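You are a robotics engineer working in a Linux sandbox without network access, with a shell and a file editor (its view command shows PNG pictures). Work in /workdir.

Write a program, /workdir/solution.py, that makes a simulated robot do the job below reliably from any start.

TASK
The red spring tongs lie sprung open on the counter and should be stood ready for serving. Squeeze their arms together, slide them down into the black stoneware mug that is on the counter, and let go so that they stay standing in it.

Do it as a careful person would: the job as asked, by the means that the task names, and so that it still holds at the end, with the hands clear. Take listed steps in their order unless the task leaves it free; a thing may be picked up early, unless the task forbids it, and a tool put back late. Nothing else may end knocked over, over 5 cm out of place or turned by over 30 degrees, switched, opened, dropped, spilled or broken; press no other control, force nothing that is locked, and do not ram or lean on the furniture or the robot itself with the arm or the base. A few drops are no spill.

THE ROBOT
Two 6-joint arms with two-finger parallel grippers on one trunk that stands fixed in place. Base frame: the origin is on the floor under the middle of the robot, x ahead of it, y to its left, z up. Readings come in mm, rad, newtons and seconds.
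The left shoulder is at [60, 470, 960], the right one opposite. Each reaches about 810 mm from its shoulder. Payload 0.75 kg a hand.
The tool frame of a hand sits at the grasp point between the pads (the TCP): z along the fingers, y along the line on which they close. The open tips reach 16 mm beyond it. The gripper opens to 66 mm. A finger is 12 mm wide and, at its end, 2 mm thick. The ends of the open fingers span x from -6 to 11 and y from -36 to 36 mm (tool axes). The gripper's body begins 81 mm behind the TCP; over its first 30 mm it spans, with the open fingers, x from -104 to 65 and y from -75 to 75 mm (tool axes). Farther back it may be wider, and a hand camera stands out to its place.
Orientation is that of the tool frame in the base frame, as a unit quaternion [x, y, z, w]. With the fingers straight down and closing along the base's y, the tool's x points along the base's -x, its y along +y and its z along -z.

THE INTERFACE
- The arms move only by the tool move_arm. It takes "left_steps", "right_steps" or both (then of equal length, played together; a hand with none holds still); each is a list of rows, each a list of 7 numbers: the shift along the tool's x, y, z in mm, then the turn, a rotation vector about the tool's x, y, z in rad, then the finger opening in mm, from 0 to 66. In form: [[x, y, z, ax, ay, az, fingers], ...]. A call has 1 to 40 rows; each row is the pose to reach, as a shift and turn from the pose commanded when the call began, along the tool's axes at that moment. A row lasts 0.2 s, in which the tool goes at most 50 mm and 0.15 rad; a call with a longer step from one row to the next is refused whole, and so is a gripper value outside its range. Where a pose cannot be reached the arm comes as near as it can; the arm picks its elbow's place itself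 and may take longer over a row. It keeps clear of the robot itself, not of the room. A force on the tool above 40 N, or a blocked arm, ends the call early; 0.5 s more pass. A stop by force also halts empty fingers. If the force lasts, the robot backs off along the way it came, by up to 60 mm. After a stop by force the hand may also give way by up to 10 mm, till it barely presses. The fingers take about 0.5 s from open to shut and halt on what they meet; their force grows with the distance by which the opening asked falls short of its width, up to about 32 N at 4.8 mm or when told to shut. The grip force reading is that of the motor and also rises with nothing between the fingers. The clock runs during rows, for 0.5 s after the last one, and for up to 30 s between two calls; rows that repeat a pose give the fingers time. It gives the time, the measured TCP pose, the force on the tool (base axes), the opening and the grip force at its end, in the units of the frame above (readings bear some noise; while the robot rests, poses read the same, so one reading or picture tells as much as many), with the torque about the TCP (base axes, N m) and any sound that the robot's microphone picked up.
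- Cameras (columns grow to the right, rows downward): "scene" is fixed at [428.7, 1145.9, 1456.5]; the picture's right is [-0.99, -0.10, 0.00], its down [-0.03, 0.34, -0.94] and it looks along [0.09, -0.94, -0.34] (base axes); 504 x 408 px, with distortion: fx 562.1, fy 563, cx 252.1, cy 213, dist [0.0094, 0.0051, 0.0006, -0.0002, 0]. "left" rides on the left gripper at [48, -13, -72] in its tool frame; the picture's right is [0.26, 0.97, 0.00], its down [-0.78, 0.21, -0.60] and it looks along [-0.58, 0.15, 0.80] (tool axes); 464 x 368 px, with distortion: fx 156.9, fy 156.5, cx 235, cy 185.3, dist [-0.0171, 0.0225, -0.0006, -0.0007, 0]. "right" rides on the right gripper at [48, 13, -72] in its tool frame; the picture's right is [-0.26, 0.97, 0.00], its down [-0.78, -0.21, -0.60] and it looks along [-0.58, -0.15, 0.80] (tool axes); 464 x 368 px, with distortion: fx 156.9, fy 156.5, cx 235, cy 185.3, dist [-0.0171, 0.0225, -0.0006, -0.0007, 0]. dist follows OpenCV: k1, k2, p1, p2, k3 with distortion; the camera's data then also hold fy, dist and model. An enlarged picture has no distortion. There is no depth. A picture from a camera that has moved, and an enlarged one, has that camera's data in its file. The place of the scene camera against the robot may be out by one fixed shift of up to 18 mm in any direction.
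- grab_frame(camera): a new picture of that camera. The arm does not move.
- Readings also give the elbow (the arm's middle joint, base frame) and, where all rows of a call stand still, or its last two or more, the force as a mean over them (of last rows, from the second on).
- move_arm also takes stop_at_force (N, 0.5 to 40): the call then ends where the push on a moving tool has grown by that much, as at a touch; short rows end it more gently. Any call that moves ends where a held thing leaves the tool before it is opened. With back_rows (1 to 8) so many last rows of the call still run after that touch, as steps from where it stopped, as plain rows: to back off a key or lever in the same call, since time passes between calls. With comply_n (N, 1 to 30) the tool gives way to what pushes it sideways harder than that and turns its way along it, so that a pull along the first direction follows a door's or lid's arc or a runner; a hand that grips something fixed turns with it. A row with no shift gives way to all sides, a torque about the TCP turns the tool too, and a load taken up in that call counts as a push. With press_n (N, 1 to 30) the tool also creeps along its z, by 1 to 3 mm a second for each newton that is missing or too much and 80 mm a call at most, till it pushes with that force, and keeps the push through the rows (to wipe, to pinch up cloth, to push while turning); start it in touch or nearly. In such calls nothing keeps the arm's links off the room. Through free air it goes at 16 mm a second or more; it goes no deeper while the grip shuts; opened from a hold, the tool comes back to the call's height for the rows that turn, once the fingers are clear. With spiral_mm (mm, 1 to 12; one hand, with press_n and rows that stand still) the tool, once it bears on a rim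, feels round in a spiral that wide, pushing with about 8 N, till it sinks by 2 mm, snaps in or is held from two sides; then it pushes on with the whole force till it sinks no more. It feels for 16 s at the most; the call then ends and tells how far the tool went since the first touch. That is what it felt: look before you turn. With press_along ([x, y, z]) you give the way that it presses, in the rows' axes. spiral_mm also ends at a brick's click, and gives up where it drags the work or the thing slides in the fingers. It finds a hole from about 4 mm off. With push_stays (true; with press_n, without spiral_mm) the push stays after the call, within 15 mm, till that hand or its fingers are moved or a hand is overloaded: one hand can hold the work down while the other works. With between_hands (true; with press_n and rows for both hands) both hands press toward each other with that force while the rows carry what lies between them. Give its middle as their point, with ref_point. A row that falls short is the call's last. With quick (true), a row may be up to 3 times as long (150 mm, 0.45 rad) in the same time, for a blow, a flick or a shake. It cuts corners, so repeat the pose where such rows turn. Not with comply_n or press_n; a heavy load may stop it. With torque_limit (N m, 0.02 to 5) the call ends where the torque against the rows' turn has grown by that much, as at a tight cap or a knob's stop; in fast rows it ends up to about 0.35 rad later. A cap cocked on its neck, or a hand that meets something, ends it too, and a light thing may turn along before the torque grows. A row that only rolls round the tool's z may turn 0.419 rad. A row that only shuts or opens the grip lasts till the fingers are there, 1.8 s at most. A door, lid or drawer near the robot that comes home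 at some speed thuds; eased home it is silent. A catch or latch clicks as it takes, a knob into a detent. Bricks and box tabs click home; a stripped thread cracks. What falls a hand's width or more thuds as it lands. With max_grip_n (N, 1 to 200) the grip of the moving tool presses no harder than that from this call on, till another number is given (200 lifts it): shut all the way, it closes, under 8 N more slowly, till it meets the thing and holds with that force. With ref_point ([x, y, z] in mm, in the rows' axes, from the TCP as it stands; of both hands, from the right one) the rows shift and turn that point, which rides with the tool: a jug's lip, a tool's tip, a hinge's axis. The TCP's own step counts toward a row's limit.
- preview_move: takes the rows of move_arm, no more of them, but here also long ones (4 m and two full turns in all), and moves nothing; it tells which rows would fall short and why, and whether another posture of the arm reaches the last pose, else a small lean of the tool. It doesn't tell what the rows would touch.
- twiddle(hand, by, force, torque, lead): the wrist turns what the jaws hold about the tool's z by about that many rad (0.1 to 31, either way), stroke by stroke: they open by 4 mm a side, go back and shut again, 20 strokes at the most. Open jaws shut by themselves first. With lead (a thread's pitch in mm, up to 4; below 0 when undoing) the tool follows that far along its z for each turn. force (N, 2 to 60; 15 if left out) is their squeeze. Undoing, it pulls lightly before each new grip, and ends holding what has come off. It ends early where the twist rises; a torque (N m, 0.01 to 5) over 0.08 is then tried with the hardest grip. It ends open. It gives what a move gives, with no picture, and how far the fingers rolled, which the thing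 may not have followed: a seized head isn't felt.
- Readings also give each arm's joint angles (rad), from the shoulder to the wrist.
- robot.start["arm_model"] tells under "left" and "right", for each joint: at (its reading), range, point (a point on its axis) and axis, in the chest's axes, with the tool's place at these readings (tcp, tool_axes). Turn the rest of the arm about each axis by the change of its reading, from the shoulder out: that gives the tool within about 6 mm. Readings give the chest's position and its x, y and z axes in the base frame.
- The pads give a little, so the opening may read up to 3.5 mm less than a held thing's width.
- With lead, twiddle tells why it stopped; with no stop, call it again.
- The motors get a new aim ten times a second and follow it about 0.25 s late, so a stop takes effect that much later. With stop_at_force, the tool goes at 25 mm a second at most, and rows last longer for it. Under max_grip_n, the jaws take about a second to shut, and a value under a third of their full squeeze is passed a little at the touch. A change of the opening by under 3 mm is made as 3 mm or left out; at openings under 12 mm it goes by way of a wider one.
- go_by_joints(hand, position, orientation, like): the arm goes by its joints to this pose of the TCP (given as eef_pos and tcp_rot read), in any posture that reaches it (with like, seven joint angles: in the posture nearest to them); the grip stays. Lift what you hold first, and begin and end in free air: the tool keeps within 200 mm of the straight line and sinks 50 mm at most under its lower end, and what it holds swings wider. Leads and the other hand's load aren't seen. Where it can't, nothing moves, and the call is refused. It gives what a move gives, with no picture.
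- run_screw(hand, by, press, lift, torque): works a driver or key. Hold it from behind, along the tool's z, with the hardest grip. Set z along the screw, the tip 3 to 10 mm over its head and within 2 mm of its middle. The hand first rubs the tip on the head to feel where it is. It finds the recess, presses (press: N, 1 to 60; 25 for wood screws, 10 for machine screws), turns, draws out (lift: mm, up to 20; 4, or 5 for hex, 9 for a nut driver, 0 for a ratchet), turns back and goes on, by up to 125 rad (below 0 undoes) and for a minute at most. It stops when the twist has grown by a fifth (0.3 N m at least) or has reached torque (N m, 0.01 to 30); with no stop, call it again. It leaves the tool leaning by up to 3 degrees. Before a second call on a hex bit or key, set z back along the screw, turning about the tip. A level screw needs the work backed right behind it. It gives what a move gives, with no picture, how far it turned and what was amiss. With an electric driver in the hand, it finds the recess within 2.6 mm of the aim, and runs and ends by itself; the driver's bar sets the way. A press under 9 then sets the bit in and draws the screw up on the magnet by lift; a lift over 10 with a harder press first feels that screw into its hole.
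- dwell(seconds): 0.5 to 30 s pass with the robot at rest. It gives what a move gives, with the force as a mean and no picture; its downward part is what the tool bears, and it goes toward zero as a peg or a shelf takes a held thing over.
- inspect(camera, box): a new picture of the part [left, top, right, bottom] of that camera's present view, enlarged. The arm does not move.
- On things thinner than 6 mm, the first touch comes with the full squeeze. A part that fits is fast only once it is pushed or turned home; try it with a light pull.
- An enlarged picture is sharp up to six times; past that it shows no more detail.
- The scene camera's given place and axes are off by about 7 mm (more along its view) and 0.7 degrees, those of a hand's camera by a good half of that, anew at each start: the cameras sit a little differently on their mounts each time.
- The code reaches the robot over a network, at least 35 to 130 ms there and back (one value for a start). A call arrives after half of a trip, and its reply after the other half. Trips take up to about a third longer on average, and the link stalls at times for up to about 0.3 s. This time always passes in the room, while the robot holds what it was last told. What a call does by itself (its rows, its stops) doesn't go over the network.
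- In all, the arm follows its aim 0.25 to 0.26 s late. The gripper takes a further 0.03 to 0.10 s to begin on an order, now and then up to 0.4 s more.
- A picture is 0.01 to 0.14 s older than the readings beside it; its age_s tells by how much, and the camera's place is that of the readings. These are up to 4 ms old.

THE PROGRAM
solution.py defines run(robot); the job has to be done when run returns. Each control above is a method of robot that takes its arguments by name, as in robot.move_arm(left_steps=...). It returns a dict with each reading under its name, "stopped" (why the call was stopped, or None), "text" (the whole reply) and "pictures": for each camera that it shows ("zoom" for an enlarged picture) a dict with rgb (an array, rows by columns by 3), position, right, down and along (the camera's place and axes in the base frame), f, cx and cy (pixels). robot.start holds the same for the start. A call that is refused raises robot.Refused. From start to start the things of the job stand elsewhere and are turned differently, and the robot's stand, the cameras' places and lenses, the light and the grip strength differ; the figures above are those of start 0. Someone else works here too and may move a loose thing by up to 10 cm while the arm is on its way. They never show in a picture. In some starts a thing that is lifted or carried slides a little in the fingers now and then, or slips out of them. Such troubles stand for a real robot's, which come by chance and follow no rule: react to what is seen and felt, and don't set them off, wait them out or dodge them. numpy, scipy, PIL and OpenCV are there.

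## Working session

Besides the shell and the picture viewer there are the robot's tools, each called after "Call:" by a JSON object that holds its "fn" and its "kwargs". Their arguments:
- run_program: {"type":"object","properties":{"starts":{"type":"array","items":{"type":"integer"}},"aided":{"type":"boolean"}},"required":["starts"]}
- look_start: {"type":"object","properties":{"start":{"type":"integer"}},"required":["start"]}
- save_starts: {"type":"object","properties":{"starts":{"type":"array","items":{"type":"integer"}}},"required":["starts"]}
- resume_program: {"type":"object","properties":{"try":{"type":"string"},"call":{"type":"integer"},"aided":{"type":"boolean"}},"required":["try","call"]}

Start 0 reads:
clock: 0.0
left_eef_pos: [313.9, 733.6, 1097.0]
left_tcp_rot: [0.0, 1.0, -0.012, -0.013]
left_force: [-0.4, -0.9, 1.2]
left_moment: [0.05, 0.01, 0.01]
left_finger_gap: 65.9
left_gripper_force: 0.2
left_joint angles: [-0.803, 0.054, 0.0, 1.381, -0.002, 1.742, -0.803]
left_elbow: [112.7, 524.9, 1256.1]
right_eef_pos: [266.2, -114.2, 1110.4]
right_tcp_rot: [0.0, 1.0, -0.004, -0.003]
right_force: [-0.1, -0.9, -0.8]
right_moment: [0.07, 0.0, 0.0]
right_finger_gap: 65.9
right_gripper_force: 0.0
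right_joint angles: [1.045, 0.213, 0.0, 1.124, 0.002, 1.815, 1.044]
right_elbow: [121.0, -364.9, 1241.0]
chest position: [0.1, 0.0, 960.0]
chest axes: [[1.0, 0.0, 0.0], [0.0, 1.0, 0.0], [0.0, 0.0, 1.0]]
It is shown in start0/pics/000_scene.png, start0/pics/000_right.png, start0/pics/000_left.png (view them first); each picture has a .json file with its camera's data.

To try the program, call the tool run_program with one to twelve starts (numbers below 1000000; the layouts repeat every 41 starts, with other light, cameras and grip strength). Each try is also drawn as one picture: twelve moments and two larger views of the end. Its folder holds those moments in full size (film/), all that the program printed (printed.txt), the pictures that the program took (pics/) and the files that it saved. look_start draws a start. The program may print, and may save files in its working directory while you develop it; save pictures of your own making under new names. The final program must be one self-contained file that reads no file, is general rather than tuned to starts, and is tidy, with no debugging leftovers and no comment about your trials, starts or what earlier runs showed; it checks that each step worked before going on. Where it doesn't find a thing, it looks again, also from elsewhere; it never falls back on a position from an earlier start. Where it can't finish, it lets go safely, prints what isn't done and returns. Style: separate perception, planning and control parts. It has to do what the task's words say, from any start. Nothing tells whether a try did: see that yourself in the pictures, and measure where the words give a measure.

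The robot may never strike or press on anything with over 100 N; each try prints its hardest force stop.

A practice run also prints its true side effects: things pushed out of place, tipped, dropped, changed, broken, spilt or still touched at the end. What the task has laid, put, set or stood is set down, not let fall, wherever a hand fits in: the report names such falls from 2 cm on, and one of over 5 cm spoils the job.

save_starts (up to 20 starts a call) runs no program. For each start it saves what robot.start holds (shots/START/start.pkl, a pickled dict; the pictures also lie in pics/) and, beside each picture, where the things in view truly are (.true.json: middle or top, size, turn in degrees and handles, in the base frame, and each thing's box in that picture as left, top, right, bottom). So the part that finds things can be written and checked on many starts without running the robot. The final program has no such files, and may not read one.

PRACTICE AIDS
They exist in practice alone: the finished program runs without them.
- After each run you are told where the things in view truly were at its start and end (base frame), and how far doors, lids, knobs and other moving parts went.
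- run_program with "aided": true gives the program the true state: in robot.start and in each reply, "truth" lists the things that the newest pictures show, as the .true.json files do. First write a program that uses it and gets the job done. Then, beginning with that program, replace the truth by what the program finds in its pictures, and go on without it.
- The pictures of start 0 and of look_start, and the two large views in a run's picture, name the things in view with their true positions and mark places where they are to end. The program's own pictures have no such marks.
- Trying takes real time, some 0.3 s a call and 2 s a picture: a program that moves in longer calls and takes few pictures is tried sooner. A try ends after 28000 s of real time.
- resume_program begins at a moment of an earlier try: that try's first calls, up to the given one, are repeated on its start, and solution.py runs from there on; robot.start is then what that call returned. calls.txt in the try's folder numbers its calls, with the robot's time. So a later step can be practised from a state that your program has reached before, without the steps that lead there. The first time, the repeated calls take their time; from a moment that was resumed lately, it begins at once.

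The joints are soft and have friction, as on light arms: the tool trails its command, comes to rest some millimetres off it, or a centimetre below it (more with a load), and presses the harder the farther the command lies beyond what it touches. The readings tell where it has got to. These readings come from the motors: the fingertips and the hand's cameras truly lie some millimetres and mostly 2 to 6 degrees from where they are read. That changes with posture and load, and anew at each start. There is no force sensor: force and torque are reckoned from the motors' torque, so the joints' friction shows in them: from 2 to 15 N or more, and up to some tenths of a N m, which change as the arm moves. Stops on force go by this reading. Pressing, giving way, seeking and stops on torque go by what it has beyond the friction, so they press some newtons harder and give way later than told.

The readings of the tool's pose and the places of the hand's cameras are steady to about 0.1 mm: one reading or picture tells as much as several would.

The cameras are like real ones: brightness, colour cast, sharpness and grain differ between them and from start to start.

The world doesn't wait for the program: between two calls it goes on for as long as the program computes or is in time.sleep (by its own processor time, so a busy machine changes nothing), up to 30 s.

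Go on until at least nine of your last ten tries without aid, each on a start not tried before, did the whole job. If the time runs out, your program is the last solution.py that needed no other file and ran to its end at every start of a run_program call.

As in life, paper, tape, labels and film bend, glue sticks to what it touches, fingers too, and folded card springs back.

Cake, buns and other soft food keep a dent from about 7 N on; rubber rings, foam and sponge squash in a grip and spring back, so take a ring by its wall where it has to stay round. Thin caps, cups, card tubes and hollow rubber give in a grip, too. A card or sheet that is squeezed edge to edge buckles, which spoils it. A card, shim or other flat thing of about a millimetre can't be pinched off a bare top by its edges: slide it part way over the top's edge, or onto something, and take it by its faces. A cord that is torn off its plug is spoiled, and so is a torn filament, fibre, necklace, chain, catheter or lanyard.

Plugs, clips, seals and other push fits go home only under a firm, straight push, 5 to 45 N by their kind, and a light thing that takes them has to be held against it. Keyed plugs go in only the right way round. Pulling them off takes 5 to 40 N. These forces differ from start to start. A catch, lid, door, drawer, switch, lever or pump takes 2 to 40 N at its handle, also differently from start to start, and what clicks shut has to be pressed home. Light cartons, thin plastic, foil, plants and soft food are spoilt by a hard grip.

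```bash
cd /workdir; ls -laR . | head -50; cat start0/pics/*.json; nproc; python3 -V
```

```text
.:
total 16
drwxr-xr-x  4 agent agent 4096 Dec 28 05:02 .
drwxr-xr-x 22 root  root  4096 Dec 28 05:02 ..
drwxr-xr-x  2 agent agent 4096 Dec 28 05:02 pics
drwxr-xr-x  3 agent agent 4096 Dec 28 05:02 start0

./pics:
total 8
drwxr-xr-x 2 agent agent 4096 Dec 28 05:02 .
drwxr-xr-x 4 agent agent 4096 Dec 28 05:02 ..

./start0:
total 12
drwxr-xr-x 3 agent agent 4096 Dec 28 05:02 .
drwxr-xr-x 4 agent agent 4096 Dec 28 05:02 ..
drwxr-xr-x 2 agent agent 4096 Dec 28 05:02 pics

./start0/pics:
total 776
drwxr-xr-x 2 agent agent   4096 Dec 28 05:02 .
drwxr-xr-x 3 agent agent   4096 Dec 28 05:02 ..
-rw-r--r-- 1 agent agent    276 Jan  1  1970 000_left.json
-rw-r--r-- 1 agent agent 228016 Jan  1  1970 000_left.png
-rw-r--r-- 1 agent agent    277 Jan  1  1970 000_right.json
-rw-r--r-- 1 agent agent 229403 Jan  1  1970 000_right.png
-rw-r--r-- 1 agent agent    276 Jan  1  1970 000_scene.json
-rw-r--r-- 1 agent agent 309602 Jan  1  1970 000_scene.png
{"position": [267.5, 721.6, 1172.0], "right": [-0.2565, 0.9663, -0.0191], "down": [0.7902, 0.221, 0.5717], "along": [0.5566, 0.1316, -0.8203], "f": 156.9, "cx": 235.0, "cy": 185.3, "fy": 156.5, "dist": [-0.0171, 0.0225, -0.0006, -0.0007, 0], "model": "radial", "age_s": 0.044}{"position": [218.3, -101.0, 1183.4], "right": [0.2564, 0.9665, -0.0106], "down": [0.7782, -0.1999, 0.5954], "along": [0.5733, -0.161, -0.8034], "f": 156.9, "cx": 235.0, "cy": 185.3, "fy": 156.5, "dist": [-0.0171, 0.0225, -0.0006, -0.0007, 0], "model": "radial", "age_s": 0.02}{"position": [428.7, 1145.9, 1456.5], "right": [-0.9949, -0.1007, 0.0], "down": [-0.0343, 0.3386, -0.9403], "along": [0.0947, -0.9355, -0.3404], "f": 562.1, "cx": 252.1, "cy": 213.0, "fy": 563.0, "dist":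 [0.0094, 0.0051, 0.0006, -0.0002, 0], "model": "radial", "age_s": 0.046}2
Python 3.13.15
```

View /workdir/start0/pics/000_scene.png

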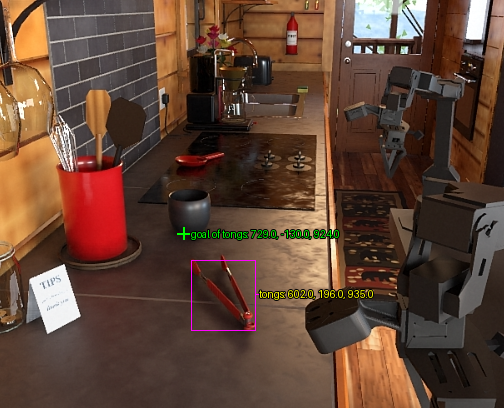

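View /workdir/start0/pics/000_right.png

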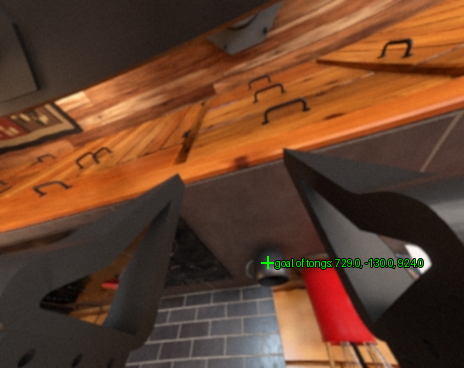

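View /workdir/start0/pics/000_left.png

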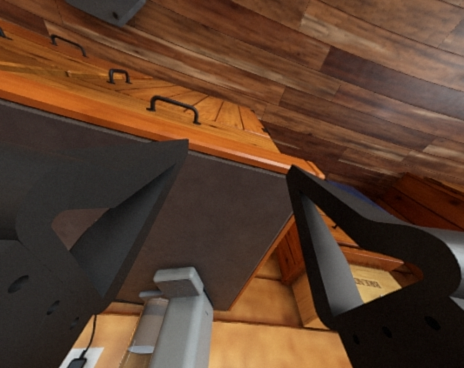

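Call:
{"fn": "save_starts", "kwargs": {"starts": [0,1,2,3,4,5,6,7,8,9,10,11,12,13,14,15,16,17,18,19]}}

```text
shots/0: start.pkl, pics/000_scene.true.json, pics/000_right.true.json, pics/000_left.true.json
shots/1: start.pkl, pics/000_scene.true.json, pics/000_right.true.json, pics/000_left.true.json
shots/2: start.pkl, pics/000_scene.true.json, pics/000_right.true.json, pics/000_left.true.json
shots/3: start.pkl, pics/000_scene.true.json, pics/000_right.true.json, pics/000_left.true.json
shots/4: start.pkl, pics/000_scene.true.json, pics/000_right.true.json, pics/000_left.true.json
shots/5: start.pkl, pics/000_scene.true.json, pics/000_right.true.json, pics/000_left.true.json
shots/6: start.pkl, pics/000_scene.true.json, pics/000_right.true.json, pics/000_left.true.json
shots/7: start.pkl, pics/000_scene.true.json, pics/000_right.true.json, pics/000_left.true.json
shots/8: start.pkl, pics/000_scene.true.json, pics/000_right.true.json, pics/000_left.true.json
shots/9: start.pkl, pics/000_scene.true.json, pics/000_right.true.json, pics/000_left.true.json
shots/10: start.pkl, pics/000_scene.true.json, pics/000_right.true.json, pics/000_left.true.json
shots/11: start.pkl, pics/000_scene.true.json, pics/000_right.true.json, pics/000_left.true.json
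shots/12: start.pkl, pics/000_scene.true.json, pics/000_right.true.json, pics/000_left.true.json
shots/13: start.pkl, pics/000_scene.true.json, pics/000_right.true.json, pics/000_left.true.json
shots/14: start.pkl, pics/000_scene.true.json, pics/000_right.true.json, pics/000_left.true.json
shots/15: start.pkl, pics/000_scene.true.json, pics/000_right.true.json, pics/000_left.true.json
shots/16: start.pkl, pics/000_scene.true.json, pics/000_right.true.json, pics/000_left.true.json
shots/17: start.pkl, pics/000_scene.true.json, pics/000_right.true.json, pics/000_left.true.json
shots/18: start.pkl, pics/000_scene.true.json, pics/000_right.true.json, pics/000_left.true.json
shots/19: start.pkl, pics/000_scene.true.json, pics/000_right.true.json, pics/000_left.true.json
```

Call:
{"fn": "look_start", "kwargs": {"start": 1}}

```text
clock: 0.0
left_eef_pos: [275.4, 223.1, 1135.0]
left_tcp_rot: [0.001, 1.0, 0.004, -0.004]
left_force: [-0.1, 0.1, 0.7]
left_moment: [0.01, 0.03, 0.04]
left_finger_gap: 66.0
left_gripper_force: 0.1
left_joint angles: [0.853, -0.072, 0.0, 1.401, 0.0, 1.822, 0.852]
left_elbow: [85.0, 441.1, 1263.0]
right_eef_pos: [300.6, -470.1, 1158.6]
right_tcp_rot: [0.001, 1.0, -0.001, -0.004]
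right_force: [-1.3, 0.2, -0.1]
right_moment: [0.0, -0.03, -0.02]
right_finger_gap: 66.0
right_gripper_force: 0.1
right_joint angles: [0.0, -0.335, 0.0, 1.583, -0.002, 1.901, 0.0]
right_elbow: [16.9, -470.0, 1262.9]
chest position: [-0.1, -0.1, 959.9]
chest axes: [[1.0, 0.0, 0.0], [0.0, 1.0, 0.0], [0.0, 0.0, 1.0]]
pictures: runs/002_start1/pics/000_scene.png, runs/002_start1/pics/000_right.png, runs/002_start1/pics/000_left.png
```

Call:
{"fn": "save_starts", "kwargs": {"starts": [20,21,22,23,24,25,26,27,28,29,30]}}

```text
shots/20: start.pkl, pics/000_scene.true.json, pics/000_right.true.json, pics/000_left.true.json
shots/21: start.pkl, pics/000_scene.true.json, pics/000_right.true.json, pics/000_left.true.json
shots/22: start.pkl, pics/000_scene.true.json, pics/000_right.true.json, pics/000_left.true.json
shots/23: start.pkl, pics/000_scene.true.json, pics/000_right.true.json, pics/000_left.true.json
shots/24: start.pkl, pics/000_scene.true.json, pics/000_right.true.json, pics/000_left.true.json
shots/25: start.pkl, pics/000_scene.true.json, pics/000_right.true.json, pics/000_left.true.json
shots/26: start.pkl, pics/000_scene.true.json, pics/000_right.true.json, pics/000_left.true.json
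shots/27: start.pkl, pics/000_scene.true.json, pics/000_right.true.json, pics/000_left.true.json
shots/28: start.pkl, pics/000_scene.true.json, pics/000_right.true.json, pics/000_left.true.json
shots/29: start.pkl, pics/000_scene.true.json, pics/000_right.true.json, pics/000_left.true.json
shots/30: start.pkl, pics/000_scene.true.json, pics/000_right.true.json, pics/000_left.true.json
```

```bash
cd /workdir; cat shots/0/pics/*.true.json; echo; python3 -c "
import pickle
s=pickle.load(open('shots/0/start.pkl','rb'))
for k,v in s.items():
    if k=='pictures':
        for c,p in v.items(): print(c,{a:(b if a!='rgb' else b.shape) for a,b in p.items()})
    else: print(k,repr(v))
"; pip list 2>/dev/null
```

```text
{"time_s": 0.0, "things": [{"name": "tongs", "centre": [602.0, 196.0, 935.0], "size": [269.0, 45.0, 30.0], "yaw": -63.0, "tilt": 0, "foot_top_z": [920.0, 950.0], "handles": [[574.0, 218.0, 935.0]]}, {"name": "fat mug", "top": [729.0, -130.0, 924.0], "size": [49.0, 49.0], "yaw": -85.0}]}{"time_s": 0.0, "things": [{"name": "tongs", "centre": [602.0, 196.0, 935.0], "size": [269.0, 45.0, 30.0], "yaw": -63.0, "tilt": 0, "foot_top_z": [920.0, 950.0], "handles": [[574.0, 218.0, 935.0]]}, {"name": "fat mug", "top": [729.0, -130.0, 924.0], "size": [49.0, 49.0], "yaw": -85.0}]}{"time_s": 0.0, "things": [{"name": "tongs", "centre": [602.0, 196.0, 935.0], "size": [269.0, 45.0, 30.0], "yaw": -63.0, "tilt": 0, "foot_top_z": [920.0, 950.0], "handles": [[574.0, 218.0, 935.0]], "box": [191, 260, 255, 330]}, {"name": "fat mug", "top": [729.0, -130.0, 924.0], "size": [49.0, 49.0], "yaw": -85.0}]}
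stopped None
text 'clock: 0.0\nleft_eef_pos: [313.9, 733.6, 1097.0]\nleft_tcp_rot: [0.0, 1.0, -0.012, -0.013]\nleft_force: [-0.4, -0.9, 1.2]\nleft_moment: [0.05, 0.01, 0.01]\nleft_finger_gap: 65.9\nleft_gripper_force: 0.2\nleft_joint angles: [-0.803, 0.054, 0.0, 1.381, -0.002, 1.742, -0.803]\nleft_elbow: [112.7, 524.9, 1256.1]\nright_eef_pos: [266.2, -114.2, 1110.4]\nright_tcp_rot: [0.0, 1.0, -0.004, -0.003]\nright_force: [-0.1, -0.9, -0.8]\nright_moment: [0.07, 0.0, 0.0]\nright_finger_gap: 65.9\nright_gripper_force: 0.0\nright_joint angles: [1.045, 0.213, 0.0, 1.124, 0.002, 1.815, 1.044]\nright_elbow: [121.0, -364.9, 1241.0]\nchest position: [0.1, 0.0, 960.0]\nchest axes: [[1.0, 0.0, 0.0], [0.0, 1.0, 0.0], [0.0, 0.0, 1.0]]'
clock 0.0
left_eef_pos [313.9, 733.6, 1097.0]
left_tcp_rot [0.0, 1.0, -0.012, -0.013]
left_force [-0.4, -0.9, 1.2]
left_moment [0.05, 0.01, 0.01]
left_finger_gap 65.9
left_gripper_force 0.2
left_joint angles [-0.803, 0.054, 0.0, 1.381, -0.002, 1.742, -0.803]
left_elbow [112.7, 524.9, 1256.1]
right_eef_pos [266.2, -114.2, 1110.4]
right_tcp_rot [0.0, 1.0, -0.004, -0.003]
right_force [-0.1, -0.9, -0.8]
right_moment [0.07, 0.0, 0.0]
right_finger_gap 65.9
right_gripper_force 0.0
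right_joint angles [1.045, 0.213, 0.0, 1.124, 0.002, 1.815, 1.044]
right_elbow [121.0, -364.9, 1241.0]
chest position [0.1, 0.0, 960.0]
chest axes [[1.0, 0.0, 0.0], [0.0, 1.0, 0.0], [0.0, 0.0, 1.0]]
scene {'position': array([ 428.7, 1145.9, 1456.5]), 'right': array([-0.9949, -0.1007,  0.    ]), 'down': array([-0.0343,  0.3386, -0.9403]), 'along': array([ 0.0947, -0.9355, -0.3404]), 'f': 562.1, 'cx': 252.1, 'cy': 213.0, 'fy': 563.0, 'dist': array([ 0.0094,  0.0051,  0.0006, -0.0002,  0.    ]), 'model': 'radial', 'age_s': 0.046, 'rgb': (408, 504, 3)}
right {'position': array([ 218.3, -101. , 1183.4]), 'right': array([ 0.2564,  0.9665, -0.0106]), 'down': array([ 0.7782, -0.1999,  0.5954]), 'along': array([ 0.5733, -0.161 , -0.8034]), 'f': 156.9, 'cx': 235.0, 'cy': 185.3, 'fy': 156.5, 'dist': array([-0.0171,  0.0225, -0.0006, -0.0007,  0.    ]), 'model': 'radial', 'age_s': 0.02, 'rgb': (368, 464, 3)}
left {'position': array([ 267.5,  721.6, 1172. ]), 'right': array([-0.2565,  0.9663, -0.0191]), 'down': array([0.7902, 0.221 , 0.5717]), 'along': array([ 0.5566,  0.1316, -0.8203]), 'f': 156.9, 'cx': 235.0, 'cy': 185.3, 'fy': 156.5, 'dist': array([-0.0171,  0.0225, -0.0006, -0.0007,  0.    ]), 'model': 'radial', 'age_s': 0.044, 'rgb': (368, 464, 3)}
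arm_model {'left': {'at': [-0.80338, 0.0548, 0.0, 1.38143, -0.00227, 1.74184, -0.80355], 'range': [[-3.05433, 3.05433], [-1.81514, 1.22173], [0.0, 0.0], [0.03491, 3.10669], [-3.05433, 3.05433], [-1.8326, 2.19911], [-3.05433, 3.05433]], 'point': [[60.0, 470.0, -48.0], [60.0, 470.0, 0.0], [60.0, 470.0, 0.0], [112.7, 524.6, 296.3], [250.3, 667.2, 323.2], [319.1, 738.6, 336.6], [316.3, 736.0, 231.9]], 'axis': [[0.0, 0.0, -1.0], [-0.7197, 0.6943, 0.0], [0.0, 0.0, 0.0], [-0.7197, 0.6943, 0.0], [-0.688, -0.7132, -0.1343], [-0.7199, 0.6941, 0.0023], [0.0269, 0.0246, 0.9993]], 'slides': [False, False, False, False, False, False, False], 'tcp': [313.8, 733.6, 137.0], 'tool_axes': [[-0.9997, -0.0007, 0.0262], [-0.0014, 0.9997, -0.0246], [-0.0261, -0.0246, -0.9994]]}, 'right': {'at': [1.0451, 0.21276, 0.0, 1.12399, 0.00122, 1.81479, 1.04458], 'range': [[-3.05433, 3.05433], [-1.81514, 1.22173], [0.0, 0.0], [0.03491, 3.10669], [-3.05433, 3.05433], [-1.8326, 2.19911], [-3.05433, 3.05433]], 'point': [[60.0, -470.0, -48.1], [60.0, -470.0, 0.0], [60.0, -470.0, 0.0], [121.0, -364.8, 280.7], [218.7, -196.6, 327.0], [267.5, -112.4, 350.2], [266.8, -113.3, 245.5]], 'axis': [[0.0, 0.0, 1.0], [-0.8649, 0.5019, 0.0], [0.0, 0.0, 0.0], [-0.8649, 0.5019, 0.0], [0.4882, 0.8414, 0.2318], [-0.8651, 0.5016, 0.0012], [-0.0061, -0.0081, -0.9999]], 'slides': [False, False, False, False, False, False, False], 'tcp': [266.3, -114.1, 150.5], 'tool_axes': [[-1.0, 0.0, 0.0053], [0.0, 1.0, -0.0081], [-0.0053, -0.0081, -1.0]]}}
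```

```bash
cd /workdir; cat > tools_sheet.py <<'E'
import pickle,json,sys
import numpy as np, cv2
ims=[]
for i in range(31):
    s=pickle.load(open(f'shots/{i}/start.pkl','rb'))
    t=json.load(open(f'shots/{i}/pics/000_scene.true.json'))['things']
    p=s['pictures']['scene']
    print(i,[ (x['name'],x.get('centre',x.get('top')),x['size'],x['yaw'],x.get('handles')) for x in t],p['position'],p['along'],p['f'],s['left_eef_pos'],s['right_eef_pos'])
    im=p['rgb'][:,:,::-1].copy()
    cv2.putText(im,str(i),(5,25),0,0.8,(0,255,0),2)
    ims.append(cv2.resize(im,(504,408)))
while len(ims)%12: ims.append(ims[0]*0)
for k in range(0,len(ims),12):
    cv2.imwrite(f'sheet{k//12}.png',np.vstack([np.hstack(ims[k+r*4:k+r*4+4]) for r in range(3)]))
E
python3 tools_sheet.py
```

```text
0 [('tongs', [602.0, 196.0, 935.0], [269.0, 45.0, 30.0], -63.0, [[574.0, 218.0, 935.0]]), ('fat mug', [729.0, -130.0, 924.0], [49.0, 49.0], -85.0, None)] [ 428.7 1145.9 1456.5] [ 0.0947 -0.9355 -0.3404] 562.1 [313.9, 733.6, 1097.0] [266.2, -114.2, 1110.4]Traceback (most recent call last):
  File "/workdir/tools_sheet.py", line 8, in <module>
    print(i,[ (x['name'],x.get('centre',x.get('top')),x['size'],x['yaw'],x.get('handles')) for x in t],p['position'],p['along'],p['f'],s['left_eef_pos'],s['right_eef_pos'])
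                                                      ~^^^^^^^^
KeyError: 'size'
```

View /workdir/sheet0.png

```text
The path /workdir/sheet0.png does not exist. Please provide a valid path.
```

```bash
cd /workdir; sed -i "s/x\['size'\],x\['yaw'\]/x.get('size'),x.get('yaw')/" tools_sheet.py; python3 tools_sheet.py; cat shots/1/pics/000_scene.true.json
```

```text
0 [('tongs', [602.0, 196.0, 935.0], [269.0, 45.0, 30.0], -63.0, [[574.0, 218.0, 935.0]]), ('fat mug', [729.0, -130.0, 924.0], [49.0, 49.0], -85.0, None)] [ 428.7 1145.9 1456.5] [ 0.0947 -0.9355 -0.3404] 562.1 [313.9, 733.6, 1097.0] [266.2, -114.2, 1110.4]
1 [('tongs', [534.0, 268.0, 935.0], [269.0, 45.0, 30.0], -54.0, [[503.0, 285.0, 935.0]]), ('fat mug', [410.0, 0.0, 924.0], [49.0, 49.0], -154.0, None), ('stoneware mug', [395.0, -7.0, 966.0], [140.0, 101.0, 92.0], -154.0, None), ('left front burner knob', [430.0, -725.0, 935.0], None, None, [[430.0, -725.0, 942.0]]), ('left back burner knob', [540.0, -725.0, 935.0], None, None, [[540.0, -725.0, 942.0]]), ('right front burner knob', [430.0, -835.0, 935.0], None, None, [[430.0, -835.0, 942.0]])] [ 769.2 -853.1 1347.9] [-0.4564  0.8506 -0.261 ] 541.1 [275.4, 223.1, 1135.0] [300.6, -470.1, 1158.6]
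2 [('tongs', [615.0, 273.0, 935.0], [269.0, 45.0, 30.0], -123.0, [[620.0, 308.0, 935.0]]), ('fat mug', [547.0, -75.0, 924.0], [49.0, 49.0], -79.0, None), ('stoneware mug', [550.0, -92.0, 966.0], [140.0, 101.0, 92.0], -79.0, None)] [-349.9 1238.4 1302.5] [ 0.6178 -0.7677 -0.1701] 562.1 [279.0, 755.9, 1107.7] [287.0, -42.7, 1108.6]
3 [('tongs', [505.0, -67.0, 935.0], [269.0, 45.0, 30.0], 16.0, [[479.0, -90.0, 935.0]]), ('fat mug', [495.0, -266.0, 924.0], [49.0, 49.0], -142.0, None), ('stoneware mug', [482.0, -276.0, 966.0], [140.0, 101.0, 92.0], -142.0, None), ('coffee drawer', [536.0, 553.0, 747.0], None, None, [[296.0, 553.0, 767.0]]), ('pod drawer', [744.0, 643.0, 1194.0], None, None, [[692.0, 620.0, 1203.0]]), ('wine glass', [765.0, 490.0, 1373.0], [88.0, 84.0, 185.0], -180.0, None)] [-260.7 -331.5 1273.1] [ 0.8577  0.446  -0.2558] 491.7 [396.6, 470.4, 1106.1] [332.7, -253.6, 1110.9]
4 [('tongs', [607.0, 283.0, 935.0], [269.0, 45.0, 30.0], -26.0, [[572.0, 284.0, 935.0]]), ('fat mug', [508.0, 5.0, 924.0], [49.0, 49.0], -98.0, None), ('stoneware mug', [506.0, -12.0, 966.0], [140.0, 101.0, 92.0], -98.0, None)] [ -16.1  699.1 1246.7] [ 0.6746 -0.7047 -0.2199] 541.4 [312.6, 277.9, 1111.4] [288.6, -35.5, 1111.1]
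5 [('tongs', [550.0, 161.0, 935.0], [269.0, 45.0, 30.0], 27.0, [[528.0, 133.0, 935.0]]), ('fat mug', [636.0, -109.0, 924.0], [49.0, 49.0], -118.0, None), ('stoneware mug', [628.0, -124.0, 966.0], [140.0, 101.0, 92.0], -118.0, None)] [ 509.   768.3 1241.6] [-0.0237 -0.9697 -0.2431] 562.1 [304.0, 182.7, 1148.8] [279.2, -78.1, 1109.2]
6 [('tongs', [544.0, 277.0, 935.0], [269.0, 45.0, 30.0], -84.0, [[526.0, 307.0, 935.0]]), ('stoneware mug', [505.0, -55.0, 966.0], [140.0, 101.0, 92.0], 142.0, None)] [ 797.8 -495.5 1245.5] [-0.5063  0.818  -0.273 ] 562.1 [302.7, 183.8, 1137.5] [284.2, -58.8, 1109.1]
7 [('tongs', [472.0, 177.0, 935.0], [269.0, 45.0, 30.0], 177.0, [[505.0, 190.0, 935.0]]), ('stoneware mug', [502.0, -136.0, 966.0], [140.0, 101.0, 92.0], 98.0, None)] [ 197.9  663.4 1330.8] [ 0.3451 -0.8643 -0.366 ] 562.1 [310.9, 170.7, 1110.7] [274.8, -93.9, 1109.4]
8 [('tongs', [358.0, 119.0, 935.0], [269.0, 45.0, 30.0], 82.0, [[368.0, 86.0, 935.0]]), ('stoneware mug', [578.0, -233.0, 966.0], [140.0, 101.0, 92.0], -78.0, None)] [ 765.9 -584.6 1391.4] [-0.5197  0.6969 -0.4942] 480.8 [269.0, 108.7, 1110.1] [298.2, -191.6, 1110.7]
9 [('tongs', [446.0, -88.0, 935.0], [269.0, 45.0, 30.0], 92.0, [[461.0, -120.0, 935.0]]), ('fat mug', [547.0, -255.0, 924.0], [49.0, 49.0], 3.0, None), ('stoneware mug', [564.0, -254.0, 966.0], [140.0, 101.0, 92.0], 3.0, None), ('coffee drawer', [536.0, 553.0, 747.0], None, None, [[296.0, 553.0, 767.0]]), ('pod drawer', [744.0, 643.0, 1194.0], None, None, [[692.0, 620.0, 1203.0]]), ('wine glass', [765.0, 490.0, 1373.0], [88.0, 84.0, 185.0], -180.0, None)] [-270.8 -435.2 1208.3] [ 0.8311  0.5352 -0.1512] 546.2 [396.7, 471.2, 1106.6] [323.6, -265.3, 1111.0]
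10 [('tongs', [567.0, 176.0, 935.0], [269.0, 45.0, 30.0], 150.0, [[602.0, 172.0, 935.0]]), ('stoneware mug', [622.0, -104.0, 966.0], [140.0, 101.0, 92.0], 93.0, None)] [ 532.8 -680.4 1220.5] [-0.1317  0.9652 -0.226 ] 562.1 [264.4, 120.1, 1110.5] [263.9, -120.7, 1110.4]
11 [('tongs', [583.0, 185.0, 935.0], [269.0, 45.0, 30.0], -163.0, [[609.0, 208.0, 935.0]]), ('fat mug', [533.0, -188.0, 924.0], [49.0, 49.0], -171.0, None), ('stoneware mug', [516.0, -191.0, 966.0], [140.0, 101.0, 92.0], -171.0, None), ('large cup button', [725.0, 753.0, 1203.0], None, None, [[723.0, 756.0, 1203.0]]), ('coffee drawer', [536.0, 602.0, 747.0], None, None, [[296.0, 602.0, 767.0]]), ('pod drawer', [744.0, 693.0, 1194.0], None, None, [[692.0, 669.0, 1203.0]])] [ 716.2 1126.7 1268.8] [-0.3601 -0.9136 -0.1888] 553.3 [329.1, 717.8, 1097.8] [262.4, -123.2, 1110.9]
12 [('tongs', [671.0, 200.0, 935.0], [269.0, 45.0, 30.0], -29.0, [[636.0, 203.0, 935.0]]), ('fat mug', [705.0, -159.0, 924.0], [49.0, 49.0], 136.0, None)] [ 891.9 -583.  1240.8] [-0.4752  0.8307 -0.2899] 504.4 [319.9, 727.6, 1100.2] [271.2, -102.4, 1110.3]
13 [('tongs', [447.0, 99.0, 935.0], [269.0, 45.0, 30.0], 40.0, [[432.0, 67.0, 935.0]]), ('stoneware mug', [426.0, -156.0, 966.0], [140.0, 101.0, 92.0], -75.0, None)] [ 254.5 -677.5 1280. ] [ 0.0846  0.9449 -0.3162] 562.1 [275.0, 93.4, 1109.7] [266.9, -113.2, 1109.8]
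14 [('tongs', [486.0, 300.0, 935.0], [269.0, 45.0, 30.0], 28.0, [[465.0, 272.0, 935.0]]), ('fat mug', [470.0, -121.0, 924.0], [49.0, 49.0], -134.0, None), ('stoneware mug', [458.0, -133.0, 966.0], [140.0, 101.0, 92.0], -134.0, None)] [ 529.6  869.8 1266.7] [-0.1543 -0.9422 -0.2975] 562.1 [294.5, 197.0, 1111.0] [279.1, -77.5, 1109.4]
15 [('tongs', [485.0, 85.0, 935.0], [269.0, 45.0, 30.0], -120.0, [[489.0, 120.0, 935.0]]), ('fat mug', [598.0, -184.0, 924.0], [49.0, 49.0], -119.0, None), ('stoneware mug', [590.0, -199.0, 966.0], [140.0, 101.0, 92.0], -119.0, None), ('pod drawer', [744.0, 593.0, 1194.0], None, None, [[692.0, 570.0, 1203.0]]), ('coffee drawer', [536.0, 503.0, 747.0], None, None, [[296.0, 503.0, 767.0]])] [-499.5 -552.4 1444.2] [ 0.7593  0.5731 -0.3082] 562.1 [348.5, 695.0, 1097.7] [308.9, -174.3, 1111.0]
16 [('tongs', [605.0, 211.0, 935.0], [269.0, 45.0, 30.0], -103.0, [[598.0, 246.0, 935.0]]), ('stoneware mug', [516.0, -178.0, 966.0], [140.0, 101.0, 92.0], -8.0, None), ('coffee drawer', [536.0, 602.0, 747.0], None, None, [[296.0, 602.0, 767.0]]), ('pod drawer', [744.0, 693.0, 1194.0], None, None, [[692.0, 669.0, 1203.0]])] [ 329.8 -597.9 1416.8] [ 0.0889  0.8537 -0.5131] 480.6 [318.6, 728.1, 1097.7] [260.4, -128.1, 1110.1]
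17 [('tongs', [554.0, 275.0, 935.0], [269.0, 45.0, 30.0], 110.0, [[579.0, 250.0, 935.0]]), ('stoneware mug', [587.0, -43.0, 966.0], [140.0, 101.0, 92.0], -5.0, None)] [ 727.9 -537.2 1197.7] [-0.4103  0.8912 -0.1934] 547.5 [321.8, 267.7, 1111.1] [284.1, -59.7, 1109.0]
18 [('tongs', [420.0, 128.0, 935.0], [269.0, 45.0, 30.0], 71.0, [[423.0, 93.0, 935.0]]), ('stoneware mug', [526.0, -206.0, 966.0], [140.0, 101.0, 92.0], -127.0, None), ('tent card', [654.0, 215.0, 968.0], [70.0, 60.0, 96.0], -118.0, None)] [ 825.1 -533.2 1305.2] [-0.5991  0.7036 -0.3822] 520.4 [266.1, 116.2, 1110.4] [270.0, -106.3, 1110.3]
19 [('tongs', [393.0, 296.0, 935.0], [269.0, 45.0, 30.0], 63.0, [[391.0, 261.0, 935.0]]), ('fat mug', [543.0, -61.0, 924.0], [49.0, 49.0], 47.0, None), ('left front burner knob', [430.0, -725.0, 935.0], None, None, [[430.0, -725.0, 942.0]]), ('left back burner knob', [540.0, -725.0, 935.0], None, None, [[540.0, -725.0, 942.0]]), ('right front burner knob', [430.0, -835.0, 935.0], None, None, [[430.0, -835.0, 942.0]])] [-402.9  431.6 1272.4] [ 0.8662 -0.4413 -0.2344] 441.7 [307.9, 283.8, 1178.6] [300.3, -470.4, 1158.2]
20 [('tongs', [492.0, 139.0, 935.0], [269.0, 45.0, 30.0], -172.0, [[522.0, 158.0, 935.0]]), ('stoneware mug', [497.0, -142.0, 966.0], [140.0, 101.0, 92.0], -49.0, None)] [ 729.4 -553.9 1243. ] [-0.4454  0.8501 -0.2811] 540.5 [326.6, 720.7, 1097.8] [266.6, -113.9, 1130.9]
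21 [('tongs', [491.0, 159.0, 935.0], [269.0, 45.0, 30.0], 152.0, [[526.0, 157.0, 935.0]]), ('stoneware mug', [460.0, -108.0, 966.0], [140.0, 101.0, 92.0], -135.0, None)] [-329.1  768.7 1394.5] [ 0.6869 -0.6622 -0.2993] 562.1 [267.0, 114.8, 1110.1] [267.3, -113.6, 1110.0]
22 [('tongs', [603.0, 184.0, 935.0], [269.0, 45.0, 30.0], 9.0, [[574.0, 165.0, 935.0]]), ('fat mug', [551.0, -55.0, 924.0], [49.0, 49.0], 123.0, None), ('stoneware mug', [542.0, -41.0, 966.0], [140.0, 101.0, 92.0], 123.0, None)] [ 631.7 1208.5 1259.2] [-0.2547 -0.9533 -0.1624] 556.7 [298.1, 747.7, 1097.3] [277.9, -81.9, 1109.8]
23 [('tongs', [495.0, 88.0, 935.0], [269.0, 45.0, 30.0], 180.0, [[527.0, 103.0, 935.0]]), ('stoneware mug', [490.0, -159.0, 966.0], [140.0, 101.0, 92.0], -152.0, None), ('pod drawer', [744.0, 693.0, 1194.0], None, None, [[692.0, 669.0, 1203.0]]), ('coffee drawer', [536.0, 602.0, 747.0], None, None, [[296.0, 602.0, 767.0]])] [ 268.7 -594.6 1311.6] [ 0.2135  0.8949 -0.3919] 528.3 [344.4, 700.7, 1097.2] [302.6, -184.1, 1111.2]
24 [('tongs', [451.0, 222.0, 935.0], [269.0, 45.0, 30.0], 46.0, [[439.0, 189.0, 935.0]]), ('fat mug', [458.0, -159.0, 924.0], [49.0, 49.0], 169.0, None), ('stoneware mug', [441.0, -156.0, 966.0], [140.0, 101.0, 92.0], 169.0, None), ('tent card', [701.0, 315.0, 968.0], [70.0, 60.0, 96.0], -118.0, None)] [ 314.4 -651.7 1348.2] [ 0.0344  0.9105 -0.412 ] 529.3 [315.1, 163.4, 1110.4] [275.8, -90.4, 1109.1]
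25 [('tongs', [454.0, 62.0, 935.0], [269.0, 45.0, 30.0], -173.0, [[484.0, 80.0, 935.0]]), ('fat mug', [514.0, -192.0, 924.0], [49.0, 49.0], 41.0, None), ('stoneware mug', [527.0, -181.0, 966.0], [140.0, 101.0, 92.0], 41.0, None)] [ 167.2 -717.6 1232.5] [ 0.3074  0.9234 -0.2299] 562.1 [284.9, 55.8, 1109.2] [308.7, -174.3, 1110.0]
26 [('tongs', [593.0, 228.0, 935.0], [269.0, 45.0, 30.0], -123.0, [[598.0, 263.0, 935.0]]), ('stoneware mug', [513.0, -20.0, 966.0], [140.0, 101.0, 92.0], 136.0, None), ('coffee drawer', [536.0, 702.0, 747.0], None, None, [[296.0, 702.0, 767.0]])] [ 865.9 -814.1 1378.1] [-0.3869  0.8701 -0.3053] 562.1 [280.1, 761.6, 1098.2] [287.8, -39.8, 1108.6]
27 [('tongs', [519.0, 272.0, 935.0], [269.0, 45.0, 30.0], -64.0, [[492.0, 294.0, 935.0]]), ('fat mug', [477.0, 20.0, 924.0], [49.0, 49.0], -83.0, None), ('tent card', [714.0, 265.0, 968.0], [70.0, 60.0, 96.0], -118.0, None), ('left front burner knob', [430.0, -775.0, 935.0], None, None, [[430.0, -775.0, 942.0]]), ('stoneware mug', [479.0, 3.0, 966.0], [140.0, 101.0, 92.0], -83.0, None), ('left back burner knob', [540.0, -775.0, 935.0], None, None, [[540.0, -775.0, 942.0]])] [  45.5 -855.1 1237.1] [ 0.38    0.9125 -0.1513] 562.1 [374.4, 376.9, 1132.1] [300.5, -470.1, 1157.8]
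28 [('tongs', [417.0, 239.0, 935.0], [269.0, 45.0, 30.0], 40.0, [[402.0, 207.0, 935.0]]), ('stoneware mug', [445.0, 39.0, 966.0], [140.0, 101.0, 92.0], 102.0, None), ('tent card', [738.0, 315.0, 968.0], [70.0, 60.0, 96.0], -118.0, None)] [ 385.3 -565.5 1226.8] [-0.0847  0.9708 -0.2245] 562.1 [335.2, 251.3, 1110.5] [286.0, -50.8, 1108.8]
29 [('tongs', [461.0, 223.0, 935.0], [269.0, 45.0, 30.0], -8.0, [[428.0, 213.0, 935.0]]), ('stoneware mug', [622.0, -12.0, 966.0], [140.0, 101.0, 92.0], 57.0, None)] [ 693.6 -476.1 1297.6] [-0.4208  0.8213 -0.3852] 503.0 [274.1, 759.6, 1106.5] [280.0, -75.6, 1109.1]
30 [('tongs', [484.0, 173.0, 935.0], [269.0, 45.0, 30.0], -40.0, [[450.0, 183.0, 935.0]]), ('fat mug', [574.0, -102.0, 924.0], [49.0, 49.0], -150.0, None), ('stoneware mug', [559.0, -111.0, 966.0], [140.0, 101.0, 92.0], -150.0, None)] [ 439.5  783.6 1256.4] [ 0.0729 -0.962  -0.2633] 562.1 [257.6, 134.5, 1139.9] [278.6, -80.2, 1109.9]
{"time_s": 0.0, "things": [{"name": "tongs", "centre": [534.0, 268.0, 935.0], "size": [269.0, 45.0, 30.0], "yaw": -54.0, "tilt": 0, "foot_top_z": [920.0, 950.0], "handles": [[503.0, 285.0, 935.0]], "box": [365, 232, 437, 286]}, {"name": "fat mug", "top": [410.0, 0.0, 924.0], "size": [49.0, 49.0], "yaw": -154.0}, {"name": "stoneware mug", "centre": [395.0, -7.0, 966.0], "size": [140.0, 101.0, 92.0], "yaw": -154.0, "tilt": 0, "foot_top_z": [920.0, 1012.0], "box": [248, 242, 325, 306]}, {"name": "left front burner knob", "centre": [430.0, -725.0, 935.0], "handles": [[430.0, -725.0, 942.0]], "moves": "turns", "axis": [0.0, 0.0, -1.0], "pivot": [430.0, -725.0, 926.0], "now": 0.0, "shut_open": [0.0, 240.0]}, {"name": "left back burner knob", "centre": [540.0, -725.0, 935.0], "handles": [[540.0, -725.0, 942.0]], "moves": "turns", "axis": [0.0, 0.0, -1.0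], "pivot": [540.0, -725.0, 926.0], "now": 0.0, "shut_open": [0.0, 240.0]}, {"name": "right front burner knob", "centre": [430.0, -835.0, 935.0], "handles": [[430.0, -835.0, 942.0]], "moves": "turns", "axis": [0.0, 0.0, -1.0], "pivot": [430.0, -835.0, 926.0], "now": 0.0, "shut_open": [0.0, 240.0]}]}
```

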